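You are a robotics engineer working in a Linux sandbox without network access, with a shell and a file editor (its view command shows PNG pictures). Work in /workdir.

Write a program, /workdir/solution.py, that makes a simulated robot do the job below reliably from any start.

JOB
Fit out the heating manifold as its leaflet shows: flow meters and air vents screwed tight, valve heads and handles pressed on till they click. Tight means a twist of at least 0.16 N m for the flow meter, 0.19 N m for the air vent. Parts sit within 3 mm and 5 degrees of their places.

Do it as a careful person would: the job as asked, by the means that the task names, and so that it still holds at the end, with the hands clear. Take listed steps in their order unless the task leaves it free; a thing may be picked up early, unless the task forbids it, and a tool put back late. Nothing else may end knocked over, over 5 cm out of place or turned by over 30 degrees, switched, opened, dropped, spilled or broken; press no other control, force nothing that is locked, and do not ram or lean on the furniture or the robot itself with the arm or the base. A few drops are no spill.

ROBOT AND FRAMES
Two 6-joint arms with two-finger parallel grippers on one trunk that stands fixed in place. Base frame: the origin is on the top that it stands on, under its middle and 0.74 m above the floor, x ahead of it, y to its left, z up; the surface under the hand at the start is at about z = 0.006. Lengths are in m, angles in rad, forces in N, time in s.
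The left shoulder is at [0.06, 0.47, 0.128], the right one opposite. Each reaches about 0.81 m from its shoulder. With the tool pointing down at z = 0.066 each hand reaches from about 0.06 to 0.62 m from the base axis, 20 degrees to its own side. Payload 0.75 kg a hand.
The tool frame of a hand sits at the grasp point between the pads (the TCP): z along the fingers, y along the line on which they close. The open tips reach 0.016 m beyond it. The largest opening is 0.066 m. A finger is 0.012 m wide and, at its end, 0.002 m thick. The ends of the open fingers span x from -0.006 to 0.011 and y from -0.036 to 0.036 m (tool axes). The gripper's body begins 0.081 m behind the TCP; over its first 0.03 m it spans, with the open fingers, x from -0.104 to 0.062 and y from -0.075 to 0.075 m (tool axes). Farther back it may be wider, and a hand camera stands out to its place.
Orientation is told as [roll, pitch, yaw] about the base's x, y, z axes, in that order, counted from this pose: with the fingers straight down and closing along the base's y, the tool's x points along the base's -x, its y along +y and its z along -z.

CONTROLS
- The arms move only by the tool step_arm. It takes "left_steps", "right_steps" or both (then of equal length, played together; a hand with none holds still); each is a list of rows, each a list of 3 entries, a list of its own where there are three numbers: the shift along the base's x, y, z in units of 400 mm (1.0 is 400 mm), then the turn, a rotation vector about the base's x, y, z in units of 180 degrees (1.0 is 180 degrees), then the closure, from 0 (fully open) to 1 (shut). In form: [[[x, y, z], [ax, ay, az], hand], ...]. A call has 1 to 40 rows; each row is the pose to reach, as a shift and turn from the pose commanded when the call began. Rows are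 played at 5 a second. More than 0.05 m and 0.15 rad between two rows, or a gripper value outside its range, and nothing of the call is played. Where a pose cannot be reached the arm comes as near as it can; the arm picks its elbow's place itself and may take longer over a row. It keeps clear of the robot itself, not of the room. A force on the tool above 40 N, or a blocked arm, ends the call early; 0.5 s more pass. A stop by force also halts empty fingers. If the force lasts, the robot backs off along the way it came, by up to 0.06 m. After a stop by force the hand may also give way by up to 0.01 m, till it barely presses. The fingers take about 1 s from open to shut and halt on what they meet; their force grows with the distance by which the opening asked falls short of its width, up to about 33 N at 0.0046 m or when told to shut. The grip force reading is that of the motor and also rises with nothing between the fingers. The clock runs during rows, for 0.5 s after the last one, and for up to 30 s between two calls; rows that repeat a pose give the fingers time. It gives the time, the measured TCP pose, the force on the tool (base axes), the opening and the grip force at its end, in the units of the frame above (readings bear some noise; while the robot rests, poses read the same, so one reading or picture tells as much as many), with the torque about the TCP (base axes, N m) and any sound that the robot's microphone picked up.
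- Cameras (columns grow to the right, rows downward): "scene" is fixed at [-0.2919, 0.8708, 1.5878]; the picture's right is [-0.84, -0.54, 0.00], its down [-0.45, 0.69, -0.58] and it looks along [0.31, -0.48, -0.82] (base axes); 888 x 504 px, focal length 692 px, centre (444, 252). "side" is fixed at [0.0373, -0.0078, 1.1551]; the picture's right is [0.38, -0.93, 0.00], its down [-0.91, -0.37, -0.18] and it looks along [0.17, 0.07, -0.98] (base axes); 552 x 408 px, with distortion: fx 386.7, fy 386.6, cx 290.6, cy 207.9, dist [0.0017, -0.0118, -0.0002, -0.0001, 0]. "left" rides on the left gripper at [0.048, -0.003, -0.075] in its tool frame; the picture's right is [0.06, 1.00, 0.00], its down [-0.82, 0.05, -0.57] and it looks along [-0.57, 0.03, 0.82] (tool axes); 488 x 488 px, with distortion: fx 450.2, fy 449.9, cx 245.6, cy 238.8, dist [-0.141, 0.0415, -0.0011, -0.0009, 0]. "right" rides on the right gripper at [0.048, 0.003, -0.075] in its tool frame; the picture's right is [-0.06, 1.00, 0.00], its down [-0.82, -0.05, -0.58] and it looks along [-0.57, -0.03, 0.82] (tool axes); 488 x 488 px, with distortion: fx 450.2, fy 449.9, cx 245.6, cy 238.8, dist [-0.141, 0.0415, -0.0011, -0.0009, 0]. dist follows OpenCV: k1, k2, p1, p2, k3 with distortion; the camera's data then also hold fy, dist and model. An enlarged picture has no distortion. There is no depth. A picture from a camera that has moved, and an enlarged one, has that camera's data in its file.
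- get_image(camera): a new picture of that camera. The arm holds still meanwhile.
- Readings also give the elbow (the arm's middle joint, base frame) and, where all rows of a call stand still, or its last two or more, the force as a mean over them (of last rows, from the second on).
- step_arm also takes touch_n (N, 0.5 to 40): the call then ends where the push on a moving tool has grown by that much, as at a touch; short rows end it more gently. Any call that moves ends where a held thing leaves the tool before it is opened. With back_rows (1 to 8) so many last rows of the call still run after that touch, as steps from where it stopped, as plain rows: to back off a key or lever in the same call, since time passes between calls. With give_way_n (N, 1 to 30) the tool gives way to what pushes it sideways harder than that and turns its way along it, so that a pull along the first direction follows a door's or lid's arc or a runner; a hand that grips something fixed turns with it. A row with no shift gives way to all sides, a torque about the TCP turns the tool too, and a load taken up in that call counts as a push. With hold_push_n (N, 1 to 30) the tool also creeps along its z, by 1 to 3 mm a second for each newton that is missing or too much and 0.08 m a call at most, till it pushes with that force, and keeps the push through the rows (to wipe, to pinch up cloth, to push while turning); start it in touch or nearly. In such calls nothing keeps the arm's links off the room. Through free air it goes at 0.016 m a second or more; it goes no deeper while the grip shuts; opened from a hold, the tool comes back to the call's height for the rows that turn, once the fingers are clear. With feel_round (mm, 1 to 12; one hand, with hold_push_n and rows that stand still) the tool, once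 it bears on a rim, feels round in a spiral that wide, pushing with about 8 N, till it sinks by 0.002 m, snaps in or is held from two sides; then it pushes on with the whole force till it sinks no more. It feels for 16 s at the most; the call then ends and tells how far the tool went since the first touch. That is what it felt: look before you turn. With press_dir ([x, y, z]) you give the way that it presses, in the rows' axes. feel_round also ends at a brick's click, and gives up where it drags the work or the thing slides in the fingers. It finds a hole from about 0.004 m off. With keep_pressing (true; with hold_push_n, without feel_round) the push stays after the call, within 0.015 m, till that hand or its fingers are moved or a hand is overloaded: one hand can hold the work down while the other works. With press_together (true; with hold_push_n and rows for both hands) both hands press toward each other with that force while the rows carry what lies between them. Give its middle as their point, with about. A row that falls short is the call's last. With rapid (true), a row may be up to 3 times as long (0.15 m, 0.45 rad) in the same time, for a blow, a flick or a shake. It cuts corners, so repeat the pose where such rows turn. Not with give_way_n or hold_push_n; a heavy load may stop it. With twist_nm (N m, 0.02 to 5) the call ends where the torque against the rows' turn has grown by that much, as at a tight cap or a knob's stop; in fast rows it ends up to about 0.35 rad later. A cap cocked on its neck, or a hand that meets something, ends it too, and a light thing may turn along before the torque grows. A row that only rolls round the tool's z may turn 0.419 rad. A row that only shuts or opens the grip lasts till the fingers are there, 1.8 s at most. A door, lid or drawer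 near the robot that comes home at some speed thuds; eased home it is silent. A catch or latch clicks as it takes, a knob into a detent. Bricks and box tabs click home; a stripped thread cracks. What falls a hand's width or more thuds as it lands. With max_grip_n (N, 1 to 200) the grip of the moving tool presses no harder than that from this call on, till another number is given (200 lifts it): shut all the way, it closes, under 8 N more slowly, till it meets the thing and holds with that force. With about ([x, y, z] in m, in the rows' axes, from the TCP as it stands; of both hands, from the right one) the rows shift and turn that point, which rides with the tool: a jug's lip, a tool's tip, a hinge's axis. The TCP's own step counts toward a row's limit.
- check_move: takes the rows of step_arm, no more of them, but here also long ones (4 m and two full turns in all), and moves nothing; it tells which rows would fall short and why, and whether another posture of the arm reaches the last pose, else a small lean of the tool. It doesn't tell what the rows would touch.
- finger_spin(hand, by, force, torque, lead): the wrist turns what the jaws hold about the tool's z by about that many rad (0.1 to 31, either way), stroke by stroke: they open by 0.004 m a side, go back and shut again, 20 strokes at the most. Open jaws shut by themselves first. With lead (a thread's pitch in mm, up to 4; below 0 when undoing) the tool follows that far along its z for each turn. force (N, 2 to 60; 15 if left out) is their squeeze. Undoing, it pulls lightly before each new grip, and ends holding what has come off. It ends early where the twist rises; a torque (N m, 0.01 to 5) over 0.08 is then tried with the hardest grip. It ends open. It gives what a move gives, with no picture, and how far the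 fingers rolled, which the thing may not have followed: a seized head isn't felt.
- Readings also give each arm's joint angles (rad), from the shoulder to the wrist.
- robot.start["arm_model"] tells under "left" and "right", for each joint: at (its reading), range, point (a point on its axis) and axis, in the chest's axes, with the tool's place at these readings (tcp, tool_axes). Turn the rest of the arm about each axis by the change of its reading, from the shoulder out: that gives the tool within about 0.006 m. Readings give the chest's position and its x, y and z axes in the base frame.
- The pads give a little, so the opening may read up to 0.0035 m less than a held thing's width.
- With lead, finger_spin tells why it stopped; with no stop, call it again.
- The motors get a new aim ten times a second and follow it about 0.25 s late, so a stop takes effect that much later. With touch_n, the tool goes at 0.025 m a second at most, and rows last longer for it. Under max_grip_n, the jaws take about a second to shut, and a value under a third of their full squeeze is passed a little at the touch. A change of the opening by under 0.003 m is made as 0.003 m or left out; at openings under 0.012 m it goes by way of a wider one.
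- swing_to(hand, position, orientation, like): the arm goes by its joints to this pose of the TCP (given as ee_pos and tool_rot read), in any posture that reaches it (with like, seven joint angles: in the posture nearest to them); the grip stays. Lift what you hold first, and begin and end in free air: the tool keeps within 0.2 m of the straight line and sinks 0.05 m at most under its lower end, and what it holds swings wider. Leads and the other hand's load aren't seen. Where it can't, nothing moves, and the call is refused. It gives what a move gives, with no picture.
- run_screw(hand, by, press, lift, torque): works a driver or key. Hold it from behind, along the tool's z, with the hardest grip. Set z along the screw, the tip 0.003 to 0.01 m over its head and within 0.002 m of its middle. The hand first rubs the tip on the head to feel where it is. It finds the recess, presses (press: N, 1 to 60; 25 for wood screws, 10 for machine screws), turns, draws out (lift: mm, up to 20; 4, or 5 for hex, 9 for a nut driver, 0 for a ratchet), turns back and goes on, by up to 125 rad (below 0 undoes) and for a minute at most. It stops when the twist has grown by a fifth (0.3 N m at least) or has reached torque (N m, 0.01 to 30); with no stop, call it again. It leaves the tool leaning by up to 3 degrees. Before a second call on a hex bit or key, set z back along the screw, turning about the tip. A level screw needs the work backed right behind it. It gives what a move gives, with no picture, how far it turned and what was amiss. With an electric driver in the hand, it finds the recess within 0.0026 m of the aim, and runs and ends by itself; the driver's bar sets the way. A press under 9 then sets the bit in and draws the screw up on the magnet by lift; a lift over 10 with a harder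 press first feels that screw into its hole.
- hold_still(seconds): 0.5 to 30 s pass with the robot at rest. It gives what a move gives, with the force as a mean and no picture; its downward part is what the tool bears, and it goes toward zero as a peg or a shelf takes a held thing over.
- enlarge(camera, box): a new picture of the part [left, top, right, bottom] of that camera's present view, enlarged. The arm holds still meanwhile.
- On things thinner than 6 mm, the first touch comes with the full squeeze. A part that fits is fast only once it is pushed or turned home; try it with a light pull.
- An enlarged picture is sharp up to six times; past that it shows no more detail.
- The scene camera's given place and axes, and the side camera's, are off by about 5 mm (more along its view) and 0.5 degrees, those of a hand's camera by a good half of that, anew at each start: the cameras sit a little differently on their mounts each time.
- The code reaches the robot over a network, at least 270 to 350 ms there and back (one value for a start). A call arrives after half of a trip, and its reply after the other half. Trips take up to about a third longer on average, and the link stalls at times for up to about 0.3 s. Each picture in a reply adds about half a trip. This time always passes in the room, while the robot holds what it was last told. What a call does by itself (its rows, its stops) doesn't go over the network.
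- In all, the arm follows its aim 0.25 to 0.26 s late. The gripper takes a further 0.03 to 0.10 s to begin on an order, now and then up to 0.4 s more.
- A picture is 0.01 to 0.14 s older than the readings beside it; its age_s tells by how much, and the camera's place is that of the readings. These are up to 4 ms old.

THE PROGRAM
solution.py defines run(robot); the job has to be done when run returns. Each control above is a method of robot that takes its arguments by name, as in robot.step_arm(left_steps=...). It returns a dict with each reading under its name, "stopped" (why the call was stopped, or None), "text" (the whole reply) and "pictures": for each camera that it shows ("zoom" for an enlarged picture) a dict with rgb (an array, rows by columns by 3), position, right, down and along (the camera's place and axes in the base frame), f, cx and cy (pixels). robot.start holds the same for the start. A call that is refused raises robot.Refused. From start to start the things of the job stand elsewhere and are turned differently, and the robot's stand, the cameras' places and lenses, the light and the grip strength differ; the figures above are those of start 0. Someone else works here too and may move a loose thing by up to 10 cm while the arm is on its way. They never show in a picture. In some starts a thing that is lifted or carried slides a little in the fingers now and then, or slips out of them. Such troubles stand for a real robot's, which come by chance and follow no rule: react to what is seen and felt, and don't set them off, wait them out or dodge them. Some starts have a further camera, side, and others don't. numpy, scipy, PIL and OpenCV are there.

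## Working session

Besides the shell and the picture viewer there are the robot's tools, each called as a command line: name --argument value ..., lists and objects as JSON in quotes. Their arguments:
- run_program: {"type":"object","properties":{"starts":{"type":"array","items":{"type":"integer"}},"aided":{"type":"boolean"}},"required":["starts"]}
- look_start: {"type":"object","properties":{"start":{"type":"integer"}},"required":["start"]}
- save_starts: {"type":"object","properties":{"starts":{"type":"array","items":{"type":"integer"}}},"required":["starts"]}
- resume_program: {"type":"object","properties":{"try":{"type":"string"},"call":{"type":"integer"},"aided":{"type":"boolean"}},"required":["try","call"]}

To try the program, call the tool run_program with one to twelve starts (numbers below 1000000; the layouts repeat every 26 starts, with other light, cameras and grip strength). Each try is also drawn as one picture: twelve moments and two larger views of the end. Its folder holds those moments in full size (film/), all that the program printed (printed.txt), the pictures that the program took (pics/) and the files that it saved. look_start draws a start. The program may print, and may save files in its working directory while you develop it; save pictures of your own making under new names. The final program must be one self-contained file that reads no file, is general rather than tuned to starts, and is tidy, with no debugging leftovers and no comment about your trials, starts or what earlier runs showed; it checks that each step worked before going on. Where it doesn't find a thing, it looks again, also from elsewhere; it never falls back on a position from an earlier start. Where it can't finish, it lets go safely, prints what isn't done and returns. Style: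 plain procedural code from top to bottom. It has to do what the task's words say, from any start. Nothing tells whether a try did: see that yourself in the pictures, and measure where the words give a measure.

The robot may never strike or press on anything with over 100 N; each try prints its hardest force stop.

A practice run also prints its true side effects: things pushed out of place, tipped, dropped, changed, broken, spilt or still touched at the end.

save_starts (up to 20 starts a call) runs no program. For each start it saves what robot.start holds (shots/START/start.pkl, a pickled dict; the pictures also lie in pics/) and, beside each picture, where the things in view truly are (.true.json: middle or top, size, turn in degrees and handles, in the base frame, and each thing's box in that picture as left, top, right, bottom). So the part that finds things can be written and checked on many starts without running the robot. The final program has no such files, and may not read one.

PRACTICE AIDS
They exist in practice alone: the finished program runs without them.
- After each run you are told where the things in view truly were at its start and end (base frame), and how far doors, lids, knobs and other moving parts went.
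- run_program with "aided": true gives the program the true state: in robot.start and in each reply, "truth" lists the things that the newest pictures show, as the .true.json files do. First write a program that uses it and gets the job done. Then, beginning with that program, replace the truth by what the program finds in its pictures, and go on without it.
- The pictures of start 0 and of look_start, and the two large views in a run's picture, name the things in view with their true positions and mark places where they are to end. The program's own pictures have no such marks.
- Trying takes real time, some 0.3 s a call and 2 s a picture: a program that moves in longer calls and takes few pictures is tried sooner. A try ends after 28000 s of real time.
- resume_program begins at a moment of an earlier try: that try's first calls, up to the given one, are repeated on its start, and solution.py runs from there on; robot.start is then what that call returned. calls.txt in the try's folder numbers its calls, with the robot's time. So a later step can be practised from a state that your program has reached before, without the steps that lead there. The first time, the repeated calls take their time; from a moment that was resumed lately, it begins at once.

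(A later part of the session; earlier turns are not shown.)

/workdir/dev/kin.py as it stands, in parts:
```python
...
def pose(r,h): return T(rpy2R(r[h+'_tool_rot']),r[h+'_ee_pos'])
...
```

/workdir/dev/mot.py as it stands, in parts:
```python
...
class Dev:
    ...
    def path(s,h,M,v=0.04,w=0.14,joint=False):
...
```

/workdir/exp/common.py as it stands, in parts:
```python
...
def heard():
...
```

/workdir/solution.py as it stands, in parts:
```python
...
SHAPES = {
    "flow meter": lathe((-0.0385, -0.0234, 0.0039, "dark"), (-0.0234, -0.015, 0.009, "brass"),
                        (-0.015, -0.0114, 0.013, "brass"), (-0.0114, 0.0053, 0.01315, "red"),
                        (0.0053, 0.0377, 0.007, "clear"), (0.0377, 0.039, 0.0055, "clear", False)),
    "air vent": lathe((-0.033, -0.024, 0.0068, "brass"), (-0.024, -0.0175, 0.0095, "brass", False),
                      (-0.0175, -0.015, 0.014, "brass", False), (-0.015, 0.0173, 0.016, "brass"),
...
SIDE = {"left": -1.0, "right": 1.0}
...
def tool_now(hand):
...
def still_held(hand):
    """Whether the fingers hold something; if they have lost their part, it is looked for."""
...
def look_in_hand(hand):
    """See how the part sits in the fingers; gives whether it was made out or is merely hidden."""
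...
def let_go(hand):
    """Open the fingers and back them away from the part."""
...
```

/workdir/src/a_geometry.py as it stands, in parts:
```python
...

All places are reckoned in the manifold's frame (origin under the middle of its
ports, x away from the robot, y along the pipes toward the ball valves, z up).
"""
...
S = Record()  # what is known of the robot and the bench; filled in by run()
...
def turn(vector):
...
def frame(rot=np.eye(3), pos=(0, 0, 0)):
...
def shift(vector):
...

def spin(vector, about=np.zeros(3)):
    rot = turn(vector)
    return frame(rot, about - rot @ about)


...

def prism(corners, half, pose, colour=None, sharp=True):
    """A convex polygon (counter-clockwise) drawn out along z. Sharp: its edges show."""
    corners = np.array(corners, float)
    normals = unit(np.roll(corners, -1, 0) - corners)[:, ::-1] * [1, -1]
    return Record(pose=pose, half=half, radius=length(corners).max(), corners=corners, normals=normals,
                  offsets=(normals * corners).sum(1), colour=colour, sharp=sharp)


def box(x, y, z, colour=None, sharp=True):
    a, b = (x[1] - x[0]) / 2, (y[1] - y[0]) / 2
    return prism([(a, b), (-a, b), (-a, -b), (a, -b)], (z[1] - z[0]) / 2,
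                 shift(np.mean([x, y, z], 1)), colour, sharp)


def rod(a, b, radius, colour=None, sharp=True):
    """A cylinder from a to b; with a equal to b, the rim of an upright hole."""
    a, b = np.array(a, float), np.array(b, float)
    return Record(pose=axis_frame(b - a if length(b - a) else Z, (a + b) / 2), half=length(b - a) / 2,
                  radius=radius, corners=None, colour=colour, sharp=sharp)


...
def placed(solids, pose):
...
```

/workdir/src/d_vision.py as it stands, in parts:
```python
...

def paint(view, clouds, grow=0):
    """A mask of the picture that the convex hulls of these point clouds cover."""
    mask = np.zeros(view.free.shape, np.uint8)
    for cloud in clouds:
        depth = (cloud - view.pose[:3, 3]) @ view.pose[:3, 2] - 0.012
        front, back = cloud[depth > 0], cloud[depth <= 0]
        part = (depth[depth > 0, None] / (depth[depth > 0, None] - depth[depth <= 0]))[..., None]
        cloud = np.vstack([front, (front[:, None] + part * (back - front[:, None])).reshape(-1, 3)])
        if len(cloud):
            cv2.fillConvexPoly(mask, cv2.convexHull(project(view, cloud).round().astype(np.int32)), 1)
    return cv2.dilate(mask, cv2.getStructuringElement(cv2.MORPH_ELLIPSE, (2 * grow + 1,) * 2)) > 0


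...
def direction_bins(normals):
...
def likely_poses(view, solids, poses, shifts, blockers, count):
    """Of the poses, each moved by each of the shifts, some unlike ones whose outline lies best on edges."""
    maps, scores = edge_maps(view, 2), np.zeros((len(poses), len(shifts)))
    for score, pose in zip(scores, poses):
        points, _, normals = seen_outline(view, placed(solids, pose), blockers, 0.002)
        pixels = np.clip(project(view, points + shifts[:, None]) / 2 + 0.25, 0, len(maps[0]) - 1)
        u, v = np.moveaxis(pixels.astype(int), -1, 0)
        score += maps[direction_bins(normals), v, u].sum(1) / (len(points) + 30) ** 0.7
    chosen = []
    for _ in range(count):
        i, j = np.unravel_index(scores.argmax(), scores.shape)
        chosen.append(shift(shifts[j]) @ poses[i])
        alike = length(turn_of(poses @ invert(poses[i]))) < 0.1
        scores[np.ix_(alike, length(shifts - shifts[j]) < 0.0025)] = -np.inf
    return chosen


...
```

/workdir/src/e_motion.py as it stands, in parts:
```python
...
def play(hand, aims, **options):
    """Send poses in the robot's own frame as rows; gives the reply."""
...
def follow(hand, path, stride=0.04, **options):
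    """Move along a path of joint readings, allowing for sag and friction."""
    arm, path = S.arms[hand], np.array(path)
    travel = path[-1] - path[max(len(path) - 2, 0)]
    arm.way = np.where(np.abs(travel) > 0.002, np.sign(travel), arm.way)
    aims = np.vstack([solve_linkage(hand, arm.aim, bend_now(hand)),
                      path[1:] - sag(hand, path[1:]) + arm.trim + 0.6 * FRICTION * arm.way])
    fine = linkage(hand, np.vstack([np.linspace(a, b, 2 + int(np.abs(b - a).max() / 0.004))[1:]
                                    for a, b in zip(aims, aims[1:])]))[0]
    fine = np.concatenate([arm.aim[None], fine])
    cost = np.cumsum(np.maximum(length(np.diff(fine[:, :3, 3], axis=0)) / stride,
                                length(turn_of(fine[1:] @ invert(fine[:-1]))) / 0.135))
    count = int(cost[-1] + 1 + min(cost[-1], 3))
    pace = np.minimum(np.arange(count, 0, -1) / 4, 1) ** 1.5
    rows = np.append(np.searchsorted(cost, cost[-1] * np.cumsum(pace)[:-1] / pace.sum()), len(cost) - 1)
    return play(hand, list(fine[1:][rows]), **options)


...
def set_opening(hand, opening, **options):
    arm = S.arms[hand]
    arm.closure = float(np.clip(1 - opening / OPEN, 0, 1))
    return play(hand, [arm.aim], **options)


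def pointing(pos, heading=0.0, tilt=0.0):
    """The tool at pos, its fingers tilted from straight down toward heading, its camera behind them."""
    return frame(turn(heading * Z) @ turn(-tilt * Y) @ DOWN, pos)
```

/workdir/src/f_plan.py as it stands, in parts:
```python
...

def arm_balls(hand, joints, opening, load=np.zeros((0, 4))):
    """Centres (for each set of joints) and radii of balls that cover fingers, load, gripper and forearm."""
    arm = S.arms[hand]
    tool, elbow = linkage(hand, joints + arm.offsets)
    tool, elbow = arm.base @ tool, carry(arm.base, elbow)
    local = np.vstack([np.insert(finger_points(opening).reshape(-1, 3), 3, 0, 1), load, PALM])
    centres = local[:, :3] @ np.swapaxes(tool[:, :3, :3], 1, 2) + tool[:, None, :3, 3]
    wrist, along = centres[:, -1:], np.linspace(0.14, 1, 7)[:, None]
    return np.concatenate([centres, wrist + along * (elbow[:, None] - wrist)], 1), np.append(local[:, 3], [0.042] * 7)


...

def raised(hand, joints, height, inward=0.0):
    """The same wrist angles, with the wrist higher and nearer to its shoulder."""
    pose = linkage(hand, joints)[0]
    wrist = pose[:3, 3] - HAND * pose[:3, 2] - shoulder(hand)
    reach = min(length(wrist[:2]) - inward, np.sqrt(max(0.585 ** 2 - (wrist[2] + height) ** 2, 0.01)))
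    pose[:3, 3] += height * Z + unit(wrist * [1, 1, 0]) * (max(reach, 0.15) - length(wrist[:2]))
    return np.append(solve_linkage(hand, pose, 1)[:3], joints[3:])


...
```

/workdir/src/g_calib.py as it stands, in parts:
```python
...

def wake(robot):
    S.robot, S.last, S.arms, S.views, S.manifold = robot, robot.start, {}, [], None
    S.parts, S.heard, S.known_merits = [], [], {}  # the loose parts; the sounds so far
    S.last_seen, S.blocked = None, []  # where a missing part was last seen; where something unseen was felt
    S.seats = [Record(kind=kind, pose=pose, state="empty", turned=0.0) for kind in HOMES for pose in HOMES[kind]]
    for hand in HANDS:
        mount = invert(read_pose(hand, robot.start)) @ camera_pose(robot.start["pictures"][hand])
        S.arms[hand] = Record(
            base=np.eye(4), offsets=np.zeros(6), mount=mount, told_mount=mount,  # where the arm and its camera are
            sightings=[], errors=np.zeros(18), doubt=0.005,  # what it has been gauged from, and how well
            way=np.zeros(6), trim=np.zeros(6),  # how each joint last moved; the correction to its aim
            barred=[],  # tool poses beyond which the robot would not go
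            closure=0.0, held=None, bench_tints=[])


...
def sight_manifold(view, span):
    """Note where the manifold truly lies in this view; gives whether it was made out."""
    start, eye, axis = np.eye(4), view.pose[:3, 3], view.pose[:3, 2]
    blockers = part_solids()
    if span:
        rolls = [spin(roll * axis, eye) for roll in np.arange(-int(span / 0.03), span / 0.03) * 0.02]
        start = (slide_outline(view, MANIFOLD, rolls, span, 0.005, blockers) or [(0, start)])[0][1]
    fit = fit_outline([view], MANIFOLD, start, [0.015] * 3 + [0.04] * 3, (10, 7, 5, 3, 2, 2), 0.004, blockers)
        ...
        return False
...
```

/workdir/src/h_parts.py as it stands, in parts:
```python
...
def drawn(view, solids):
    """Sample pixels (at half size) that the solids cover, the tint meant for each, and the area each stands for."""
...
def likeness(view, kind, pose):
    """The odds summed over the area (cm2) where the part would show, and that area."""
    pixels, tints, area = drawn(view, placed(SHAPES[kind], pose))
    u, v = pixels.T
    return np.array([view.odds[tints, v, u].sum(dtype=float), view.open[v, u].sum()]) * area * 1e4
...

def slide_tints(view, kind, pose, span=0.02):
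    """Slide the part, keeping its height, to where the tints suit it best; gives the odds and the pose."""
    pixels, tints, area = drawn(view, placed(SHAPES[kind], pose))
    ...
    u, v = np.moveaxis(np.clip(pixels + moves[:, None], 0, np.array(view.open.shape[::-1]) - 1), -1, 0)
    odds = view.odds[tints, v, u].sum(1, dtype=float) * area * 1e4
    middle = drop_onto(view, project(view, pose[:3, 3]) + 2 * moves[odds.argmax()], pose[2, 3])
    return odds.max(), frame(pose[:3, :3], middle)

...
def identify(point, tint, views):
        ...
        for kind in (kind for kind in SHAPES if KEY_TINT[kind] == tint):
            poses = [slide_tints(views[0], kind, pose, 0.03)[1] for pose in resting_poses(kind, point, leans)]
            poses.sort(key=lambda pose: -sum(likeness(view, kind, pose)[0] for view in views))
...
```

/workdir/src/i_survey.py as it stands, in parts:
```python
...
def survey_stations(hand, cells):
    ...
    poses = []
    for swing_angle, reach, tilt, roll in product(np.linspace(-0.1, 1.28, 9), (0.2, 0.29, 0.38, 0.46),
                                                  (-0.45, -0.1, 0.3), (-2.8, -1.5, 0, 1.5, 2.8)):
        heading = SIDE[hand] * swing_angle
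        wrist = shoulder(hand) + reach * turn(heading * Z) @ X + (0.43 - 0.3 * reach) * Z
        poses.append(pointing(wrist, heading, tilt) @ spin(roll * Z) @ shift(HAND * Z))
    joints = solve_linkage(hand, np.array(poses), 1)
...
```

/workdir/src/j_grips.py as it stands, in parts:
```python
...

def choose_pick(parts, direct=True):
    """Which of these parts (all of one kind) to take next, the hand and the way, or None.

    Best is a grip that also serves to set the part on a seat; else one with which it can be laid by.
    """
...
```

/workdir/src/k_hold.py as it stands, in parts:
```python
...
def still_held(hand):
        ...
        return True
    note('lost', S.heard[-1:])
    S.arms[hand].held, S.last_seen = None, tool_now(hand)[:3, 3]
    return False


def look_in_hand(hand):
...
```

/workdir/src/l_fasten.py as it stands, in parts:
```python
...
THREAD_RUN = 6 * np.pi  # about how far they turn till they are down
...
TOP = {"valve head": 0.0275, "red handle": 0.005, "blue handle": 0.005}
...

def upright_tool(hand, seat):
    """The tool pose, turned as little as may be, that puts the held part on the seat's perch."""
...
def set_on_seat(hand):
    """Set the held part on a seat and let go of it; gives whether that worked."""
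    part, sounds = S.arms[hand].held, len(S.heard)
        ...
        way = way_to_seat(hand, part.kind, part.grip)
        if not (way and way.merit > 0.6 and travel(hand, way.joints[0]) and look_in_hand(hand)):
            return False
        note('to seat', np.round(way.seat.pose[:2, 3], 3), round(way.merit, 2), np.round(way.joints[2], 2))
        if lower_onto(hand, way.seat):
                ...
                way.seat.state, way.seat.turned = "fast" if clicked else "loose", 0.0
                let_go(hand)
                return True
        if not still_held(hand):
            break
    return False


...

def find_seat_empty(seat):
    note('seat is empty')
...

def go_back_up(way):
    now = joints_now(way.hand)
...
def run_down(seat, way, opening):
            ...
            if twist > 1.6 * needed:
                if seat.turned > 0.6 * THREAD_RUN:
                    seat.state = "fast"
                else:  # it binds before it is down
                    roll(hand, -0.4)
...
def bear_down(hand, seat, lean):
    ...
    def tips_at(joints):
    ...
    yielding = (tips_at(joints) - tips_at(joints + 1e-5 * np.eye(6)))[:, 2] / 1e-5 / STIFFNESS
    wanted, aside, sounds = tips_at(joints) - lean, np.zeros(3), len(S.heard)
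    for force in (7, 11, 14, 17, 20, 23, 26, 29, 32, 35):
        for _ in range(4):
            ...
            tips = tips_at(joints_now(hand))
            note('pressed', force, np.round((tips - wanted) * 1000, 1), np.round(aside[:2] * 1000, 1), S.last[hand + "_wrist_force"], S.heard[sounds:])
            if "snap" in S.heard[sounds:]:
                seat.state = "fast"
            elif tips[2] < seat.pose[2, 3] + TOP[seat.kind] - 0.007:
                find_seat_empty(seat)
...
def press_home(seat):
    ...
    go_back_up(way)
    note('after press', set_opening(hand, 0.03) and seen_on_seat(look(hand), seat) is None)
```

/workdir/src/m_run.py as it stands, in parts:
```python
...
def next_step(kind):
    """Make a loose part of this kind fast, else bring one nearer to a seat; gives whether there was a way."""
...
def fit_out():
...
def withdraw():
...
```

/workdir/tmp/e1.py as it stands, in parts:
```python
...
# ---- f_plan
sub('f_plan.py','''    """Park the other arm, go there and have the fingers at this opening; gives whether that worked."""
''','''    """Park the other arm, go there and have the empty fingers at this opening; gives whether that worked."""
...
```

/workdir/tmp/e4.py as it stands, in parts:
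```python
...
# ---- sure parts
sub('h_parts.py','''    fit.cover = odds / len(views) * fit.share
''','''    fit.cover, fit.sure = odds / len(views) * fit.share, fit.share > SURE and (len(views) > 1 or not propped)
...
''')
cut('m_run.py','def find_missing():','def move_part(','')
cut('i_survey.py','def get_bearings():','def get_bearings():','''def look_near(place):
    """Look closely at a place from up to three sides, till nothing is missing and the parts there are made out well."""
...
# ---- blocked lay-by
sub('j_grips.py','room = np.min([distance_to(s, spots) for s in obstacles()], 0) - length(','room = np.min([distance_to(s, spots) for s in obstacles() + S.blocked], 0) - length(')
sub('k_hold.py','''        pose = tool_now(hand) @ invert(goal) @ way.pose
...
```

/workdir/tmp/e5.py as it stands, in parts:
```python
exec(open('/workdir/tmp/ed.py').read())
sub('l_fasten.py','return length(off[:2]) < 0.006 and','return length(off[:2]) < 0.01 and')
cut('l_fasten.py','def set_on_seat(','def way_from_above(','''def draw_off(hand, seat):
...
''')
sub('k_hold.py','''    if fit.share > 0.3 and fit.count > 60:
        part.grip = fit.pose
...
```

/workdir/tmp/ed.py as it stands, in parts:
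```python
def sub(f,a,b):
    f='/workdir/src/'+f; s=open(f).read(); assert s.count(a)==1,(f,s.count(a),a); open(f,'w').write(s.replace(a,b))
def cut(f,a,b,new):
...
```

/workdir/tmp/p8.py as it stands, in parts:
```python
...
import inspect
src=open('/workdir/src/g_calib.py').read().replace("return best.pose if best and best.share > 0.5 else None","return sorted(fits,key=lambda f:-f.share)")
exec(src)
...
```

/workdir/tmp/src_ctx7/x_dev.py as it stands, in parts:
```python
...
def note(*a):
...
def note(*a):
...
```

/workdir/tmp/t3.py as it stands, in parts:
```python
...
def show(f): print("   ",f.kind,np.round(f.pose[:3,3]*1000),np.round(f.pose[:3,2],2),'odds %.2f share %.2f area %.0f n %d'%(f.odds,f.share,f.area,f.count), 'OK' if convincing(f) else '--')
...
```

```bash
cd /workdir && python3 - <<'E'
exec(open('/workdir/tmp/ed.py').read())
sub('a_geometry.py','''def spin(vector, about=np.zeros(3)):
    rot = turn(vector)
    return frame(rot, about - rot @ about)''','''def spin(vector, centre=np.zeros(3)):
    rot = turn(vector)
    return frame(rot, centre - rot @ centre)''')
sub('a_geometry.py','''def prism(corners, half, pose, colour=None, sharp=True):
    """A convex polygon (counter-clockwise) drawn out along z. Sharp: its edges show."""''','''def prism(corners, half, pose, colour):
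    """A convex polygon (counter-clockwise) drawn out along z."""''')
sub('a_geometry.py','''offsets=(normals * corners).sum(1), colour=colour, sharp=sharp)''','''offsets=(normals * corners).sum(1), colour=colour, sharp=True)''')
sub('a_geometry.py','''def box(x, y, z, colour=None, sharp=True):''','''def box(x, y, z, colour=None):''')
sub('a_geometry.py','''(z[1] - z[0]) / 2,
                 shift(np.mean([x, y, z], 1)), colour, sharp)''','''(z[1] - z[0]) / 2, shift(np.mean([x, y, z], 1)), colour)''')
sub('a_geometry.py','''with a equal to b, the rim of an upright hole."""''','''with a equal to b, the rim of an upright hole. Sharp: its edges show."""''')
sub('d_vision.py','def paint(view, clouds, grow=0):','def paint(view, clouds, grow):')
sub('d_vision.py','''    for score, pose in zip(scores, poses):''','''    for i, pose in enumerate(poses):''')
sub('d_vision.py','''        score += maps[direction_bins(normals), v, u]''','''        scores[i] = maps[direction_bins(normals), v, u]''')
sub('e_motion.py','''    travel = path[-1] - path[max(len(path) - 2, 0)]
    arm.way = np.where(np.abs(travel) > 0.002, np.sign(travel), arm.way)''','''    last_step = path[-1] - path[-2]
    arm.way = np.where(np.abs(last_step) > 0.002, np.sign(last_step), arm.way)''')
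sub('e_motion.py','def pointing(pos, heading=0.0, tilt=0.0):','def pointing(pos, heading, tilt=0.0):')
sub('e_motion.py','''    return play(hand, [arm.aim], **options)''','''    play(hand, [arm.aim], **options)''')
sub('l_fasten.py','''note('after press', set_opening(hand, 0.03) and seen''','''note('after press', set_opening(hand, 0.03) or seen''')
sub('f_plan.py','def arm_balls(hand, joints, opening, load=np.zeros((0, 4))):','def arm_balls(hand, joints, opening, load):')
sub('f_plan.py','def raised(hand, joints, height, inward=0.0):','def raised(hand, joints, height, inward):')
sub('g_calib.py','''spin(roll * axis, eye) for roll in''','''spin(angle * axis, eye) for angle in''')
sub('i_survey.py','''    for swing_angle, reach, tilt, roll in product(np.linspace(-0.1, 1.28, 9), (0.2, 0.29, 0.38, 0.46),
                                                  (-0.45, -0.1, 0.3), (-2.8, -1.5, 0, 1.5, 2.8)):
        heading = SIDE[hand] * swing_angle
''','''    for heading, reach, tilt, twist in product(SIDE[hand] * np.linspace(-0.1, 1.28, 9), (0.2, 0.29, 0.38, 0.46),
                                               (-0.45, -0.1, 0.3), (-2.8, -1.5, 0, 1.5, 2.8)):
''')
sub('i_survey.py','spin(roll * Z)','spin(twist * Z)')
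sub('h_parts.py','def slide_tints(view, kind, pose, span=0.02):','def slide_tints(view, kind, pose, span=0.03):')
sub('h_parts.py','slide_tints(views[0], kind, pose, 0.03)[1]','slide_tints(views[0], kind, pose)')
sub('h_parts.py','to where the tints suit it best; gives the odds and the pose."""','to where the tints suit it best; gives that pose."""')
sub('h_parts.py','''    pixels, tints, area = drawn(view, placed(SHAPES[kind], pose))
    reach''','''    pixels, tints, _ = drawn(view, placed(SHAPES[kind], pose))
    reach''')
sub('h_parts.py','''.sum(1, dtype=float) * area * 1e4
    middle''','''.sum(1, dtype=float)
    middle''')
sub('h_parts.py','return odds.max(), frame(pose[:3, :3], middle)','return frame(pose[:3, :3], middle)')
sub('j_grips.py','def choose_pick(parts, direct=True):','def choose_pick(parts, direct):')
sub('j_grips.py','''    Best is a grip that also serves to set the part on a seat; else one with which it can be laid by.''','''    Best is a grip that also serves to set the part on a seat (if direct); else one with which it can be laid by.''')
sub('l_fasten.py','''    """Set the held part on a seat and let go of it; gives whether that worked."""''','''    """Set the held part on a seat and let go of it; if that fails, it stays in the hand."""''')
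sub('l_fasten.py','''and look_in_hand(hand)):
            return False
        note('to seat\'''','''and look_in_hand(hand)):
            return
        note('to seat\'''')
sub('l_fasten.py','''                let_go(hand)
                return True
        if not still_held(hand):
            break
    return False
''','''                let_go(hand)
                return
        if not still_held(hand):
            return
''')
E
python3 build.py && python3 dev/lint.py; grep -n "def relax" -A8 solution.py; sed -n '/^def set_on_seat/,/^def way_from_above/p' solution.py; sed -n '/^def move_part/,$p' solution.py; grep -n "gauge\|checkpoint\|note(" solution.py
```

```text
2009 lines
unused top ['run'] twice []
default surface_of step never given
default finger_points count never given
unused in relax {None}
default between step never given
default route margin never given
default slide_tints span never given
default views_of most never given
attrs never read []
result never used gauge
result never used look_near
result never used bear_down
578:def relax(hand):
579-    """Aim the arm at where it is. After a stop or a push the robot does not tell its aim."""
580-    try:
581-        swing(hand, joints_now(hand))
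582-    except S.robot.Refused:
583-        S.arms[hand].trim = np.zeros(6)
584-
585-
586-def play(hand, aims, **options):
def set_on_seat(hand):
    """Set the held part on a seat and let go of it; if that fails, it stays in the hand."""
    part, sounds = S.arms[hand].held, len(S.heard)
    for _ in range(4):
        way = way_to_seat(hand, part.kind, part.grip)
        if not (way and way.merit > 0.6 and travel(hand, way.joints[0]) and look_in_hand(hand)):
            return
        if lower_onto(hand, way.seat):
            if look_in_hand(hand) and not rests_on(way.seat, tool_now(hand) @ part.grip):
                feel_in(hand)
                look_in_hand(hand)
            pose, clicked = tool_now(hand) @ part.grip, part.kind in TOP and "snap" in S.heard[sounds:]
            if still_held(hand) and (clicked or rests_on(way.seat, pose) or not draw_off(hand, way.seat)):
                if pose[2, 2] < 0.997 and not clicked:
                    settle(hand, shift(pose[:3, 2] * [-0.025, -0.025, 0]) @ tool_now(hand), 0.001, 3)
                way.seat.state, way.seat.turned = "fast" if clicked else "loose", 0.0
                let_go(hand)
                return
        if not still_held(hand):
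            return


def way_from_above(seat, tips, opening, headings):
def move_part(parts, direct):
    """Take one of these parts and set it on a seat, or lay it by for a better grip; gives whether there was a way."""
    choice = choose_pick(parts, direct) if parts else None
    if choice:
        part, hand, way = choice
        if pick_up(hand, part, way):
            if look_in_hand(hand) and direct and abs(grip_width(hand) + 0.002 - SITES[part.kind][0][0]) < 0.003:
                set_on_seat(hand)
            rid_hand(hand)
    return bool(choice)


def hemmed_in(part):
    """Whether the parts that get fitted before this one would leave no good way to take it."""
    rank = list(HOMES).index
    fitted = [seat for seat in S.seats if rank(seat.kind) <= rank(part.kind)]
    waiting = [other for other in S.parts if other is not part and rank(other.kind) >= rank(part.kind)]
    solids = fixtures() + solids_of(fitted + waiting)
    merit = max((way.merit for hand, site in product(HANDS, SITES[part.kind])
                 for way in ways_to_pick(hand, part, site, solids).values()), default=0)
    return merit < 1.2


def clear_ahead():
    """Move the parts that lie in tight places to the free bench, while there is room to reach them."""
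    for _ in range(6):
        tight = [part for part in S.parts if length(part.pose[:2, 3] * [1, 0.6]) < 0.16 and hemmed_in(part)]
        if not any(move_part([part], False) for part in tight):
            return
        find_parts()


def next_step(kind):
    """Make a loose part of this kind fast, else bring one nearer to a seat; gives whether there was a way."""
    for seat in S.seats:
        if seat.state == "loose":
            (screw_tight if kind in THREADS else press_home)(seat)
            return True
    find_parts()
    return move_part([part for part in S.parts if part.kind == kind], True)


def fit_all(kind):
    """Put parts of this kind on all of their seats and make each fast; gives whether that worked."""
    seats, fresh_looks = [seat for seat in S.seats if seat.kind == kind], 0
    for _ in range(16 + 6 * len(seats)):
        if all(seat.state == "fast" for seat in seats) or fresh_looks > 2:
            break
        try:
            for hand in HANDS:
                rid_hand(hand)
            if not next_step(kind):
                S.parts, S.views, fresh_looks = [], [], fresh_looks + 1
        except S.robot.Refused as refusal:
            print("The robot refused a move:", refusal)
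            for hand in HANDS:
                relax(hand)
    return all(seat.state == "fast" for seat in seats)


def fit_out():
    if not get_bearings():
        print("The manifold could not be made out.")
        return
    notice(S.views)
    find_parts()
    clear_ahead()
    for kind in HOMES:
        if not fit_all(kind):
            return


def withdraw():
    for hand in HANDS:
        if S.manifold is not None:
            rid_hand(hand)
            park(hand)


def run(robot):
    wake(robot)
    for stage in (fit_out, withdraw):
        try:
            stage()
        except robot.Refused as refusal:
            print("The robot refused a move:", refusal)
    for seat in S.seats:
        if seat.state != "fast":
            print(f"Not done: one {seat.kind} is {'not fitted' if seat.state == 'empty' else 'still loose'}.")
872:            sightings=[], errors=np.zeros(18), doubt=0.005,  # what it has been gauged from, and how well
922:def gauge(hand):
966:                    gauge(hand)
1276:    """Find the manifold, gauge both arms on it, and find the leaflet; gives whether all that worked."""
```

```bash
cd /workdir && python3 - <<'E'
exec(open('/workdir/tmp/ed.py').read())
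sub('l_fasten.py','''    part, sounds = S.arms[hand].held, len(S.heard)
''','''    part, S.heard = S.arms[hand].held, []
''')
sub('l_fasten.py','''part.kind in TOP and "snap" in S.heard[sounds:]''','''part.kind in TOP and "snap" in S.heard''')
sub('l_fasten.py','''                way.seat.state, way.seat.turned = "fast" if clicked else "loose", 0.0
''','''                way.seat.state, way.seat.turned = "loose", 0.0
                if clicked:
                    find_seat_done(way.seat, "clicked home")
''')
sub('l_fasten.py','''    wanted, aside, sounds = tips_at(joints) - lean, np.zeros(3), len(S.heard)
''','''    wanted, aside = tips_at(joints) - lean, np.zeros(3)
''')
sub('l_fasten.py','''S.last[hand + "_wrist_force"], S.heard[sounds:])''','''S.last[hand + "_wrist_force"], S.heard)''')
sub('l_fasten.py','''            if "snap" in S.heard[sounds:]:
                seat.state = "fast"
''','''            if "snap" in S.heard:
                find_seat_done(seat, "clicked home")
''')
sub('l_fasten.py','''                if seat.turned > 0.6 * THREAD_RUN:
                    seat.state = "fast"
''','''                if seat.turned > 0.6 * THREAD_RUN:
                    find_seat_done(seat, f"is tight at {twist:.2f} N m")
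''')
cut('l_fasten.py','def find_seat_empty(','def go_back_up','')
sub('l_fasten.py','''def upright_tool(''','''def find_seat_done(seat, how):
    seat.state = "fast"
    print(f"One {seat.kind} {how}.")


def find_seat_empty(seat):
    note('seat is empty')
    seat.state, S.last_seen = "empty", seat.pose[:3, 3]


def upright_tool(''')
for f in ('l_fasten.py',):
    p='/workdir/src/'+f; s=open(p).read().replace('find_seat_done','mark_fast').replace('find_seat_empty','mark_empty'); open(p,'w').write(s)
sub('g_calib.py','''    S.parts, S.heard, S.known_merits = [], [], {}  # the loose parts; the sounds so far
''','''    S.parts, S.heard, S.known_merits = [], [], {}  # the loose parts; the sounds since a part last went to its seat
''')
sub('g_calib.py','def wake(robot):\n','def wake(robot):\n    """Set out what is known at the start."""\n')
sub('k_hold.py','''    note('lost', S.heard[-1:])
    S.arms[hand].held, S.last_seen = None, tool_now(hand)[:3, 3]
''','''    note('lost', S.heard[-1:])
    if S.arms[hand].held:
        print(f"The {S.arms[hand].held.kind} slipped out of the fingers; looking for it.")
        S.arms[hand].held, S.last_seen = None, tool_now(hand)[:3, 3]
''')
sub('m_run.py','def fit_out():\n','def fit_out():\n    """Do the steps in the leaflet\'s order, each only once the one before it is done."""\n')
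sub('m_run.py','def withdraw():\n','def withdraw():\n    """Leave both hands empty and clear of the work."""\n')
sub('a_geometry.py','''All places are reckoned''','''The arms are first gauged on the manifold with their own cameras. Each part is then found by its tint and outline,
taken (and laid by for a second grip where the first does not suit its seat), set on its seat and screwed or pressed.

All places are reckoned''')
sub('a_geometry.py',''' in the manifold's frame (origin under the middle of its
ports, x away from the robot, y along the pipes toward the ball valves, z up).''',''' in the manifold's frame (origin under the middle of its ports, x away from the robot,
y along the pipes toward the ball valves, z up).''')
sub('m_run.py','''            if not next_step(kind):
                note('look afresh')
''','''            if not next_step(kind):
                note('look afresh')
''')
E
python3 build.py && python3 dev/lint.py; head -12 solution.py; grep -n "#" solution.py | grep -v -- "-----" | cut -c1-170; grep -n -i -E "start [0-9]|trial|earlier|debug|layout" solution.py
```

```text
2024 lines
unused top ['run'] twice []
default surface_of step never given
default finger_points count never given
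unused in relax {None}
default between step never given
default route margin never given
default slide_tints span never given
default views_of most never given
attrs never read []
result never used gauge
result never used look_near
result never used bear_down
"""Fit out the heating manifold: flow meters, air vents, valve heads, handles.

The arms are first gauged on the manifold with their own cameras. Each part is then found by its tint and outline,
taken (and laid by for a second grip where the first does not suit its seat), set on its seat and screwed or pressed.

All places are reckoned in the manifold's frame (origin under the middle of its ports, x away from the robot,
y along the pipes toward the ball valves, z up).
"""
from itertools import product
from types import SimpleNamespace as Record

import cv2
19:S = Record()  # what is known of the robot and the bench; filled in by run()
191:FLOW, RETURN = np.array([0.045, 0, 0.108]), np.array([-0.045, 0, 0.074])  # middle of each bar's top
245:# Where the middle of each part sits when it is home, in the leaflet's order.
265:JOINT_ROOM = np.array([0.06, 0.08, 0.36, 0.25, 0.12, 0.25])  # how far from these it is best to keep
266:FRICTION = np.array([4.7, 11.7, 7.5, 1.5, 1.5, 6.0]) * 1e-3  # by how much each joint trails its aim
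267:STIFFNESS = np.array([230, 230, 230, 60, 60, 6])  # N m / rad
270:PAD_X = 0.002  # the pads' middle in the tool frame
271:# A finger's cross-sections in the tool frame: z, x from, x to, inner face, outer face (from its pad).
275:# Balls (x, y, z, radius) that cover the gripper's body, cameras and wrist.
372:CLOSE_REACHES = (7, 5, 3, 2, 2)  # pixels, from round to round of a fit
676:# The neighbouring job's things and the next bench, which are not to be touched.
869:    S.parts, S.heard, S.known_merits = [], [], {}  # the loose parts; the sounds since a part last went to its seat
870:    S.last_seen, S.blocked = None, []  # where a missing part was last seen; where something unseen was felt
875:            base=np.eye(4), offsets=np.zeros(6), mount=mount, told_mount=mount,  # where the arm and its camera are
876:            sightings=[], errors=np.zeros(18), doubt=0.005,  # what it has been gauged from, and how well
877:            way=np.zeros(6), trim=np.zeros(6),  # how each joint last moved; the correction to its aim
878:            barred=[],  # tool poses beyond which the robot would not go
930:    doubt = np.array([0.02, 0.02, 0.004, 0.004, 0.004, 0.02,  # base
931:                      0.002, 0.015, 0.015, 0.05, 0.05, 0.06,  # joints
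932:                      0.003, 0.003, 0.003, 0.005, 0.005, 0.005])  # camera
979:# Mean and spread of log(red / green), log(blue / green) and log(green), each against the bench's.
986:SURE = 0.55  # the share of a part's outline that has to lie on edges for its pose to be trusted
1286:    S.leaflet = shift((0.09, 0.03, 0))  # as near as it can stand, till it has been seen
1303:# The places where a part is gripped: its width there, how far above its middle that is, and the turn about its z
1304:# from its x to the line on which the fingers close. The first is the one by which it is set on its seat.
1308:# By how much a part stands above its home before it is screwed or pressed.
1491:    # A handle can be had by its flat sides only once it stands, and stood up only from a steep grip on its wing tips.
1693:# How far above its perch a part is clear of its seat, and how far above it when it stands on the seat's rim.
1696:# For screwed parts: the twist to reach (N m), the height of the fingertips above the part's middle, the width there.
1698:THREAD_RUN = 6 * np.pi  # about how far they turn till they are down
1699:# For pressed parts: the height of the top above the part's middle.
1863:                else:  # it binds before it is down
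1893:    # Each joint is aimed past its place by as much as it will yield, so that the tips do not stray sideways.
```

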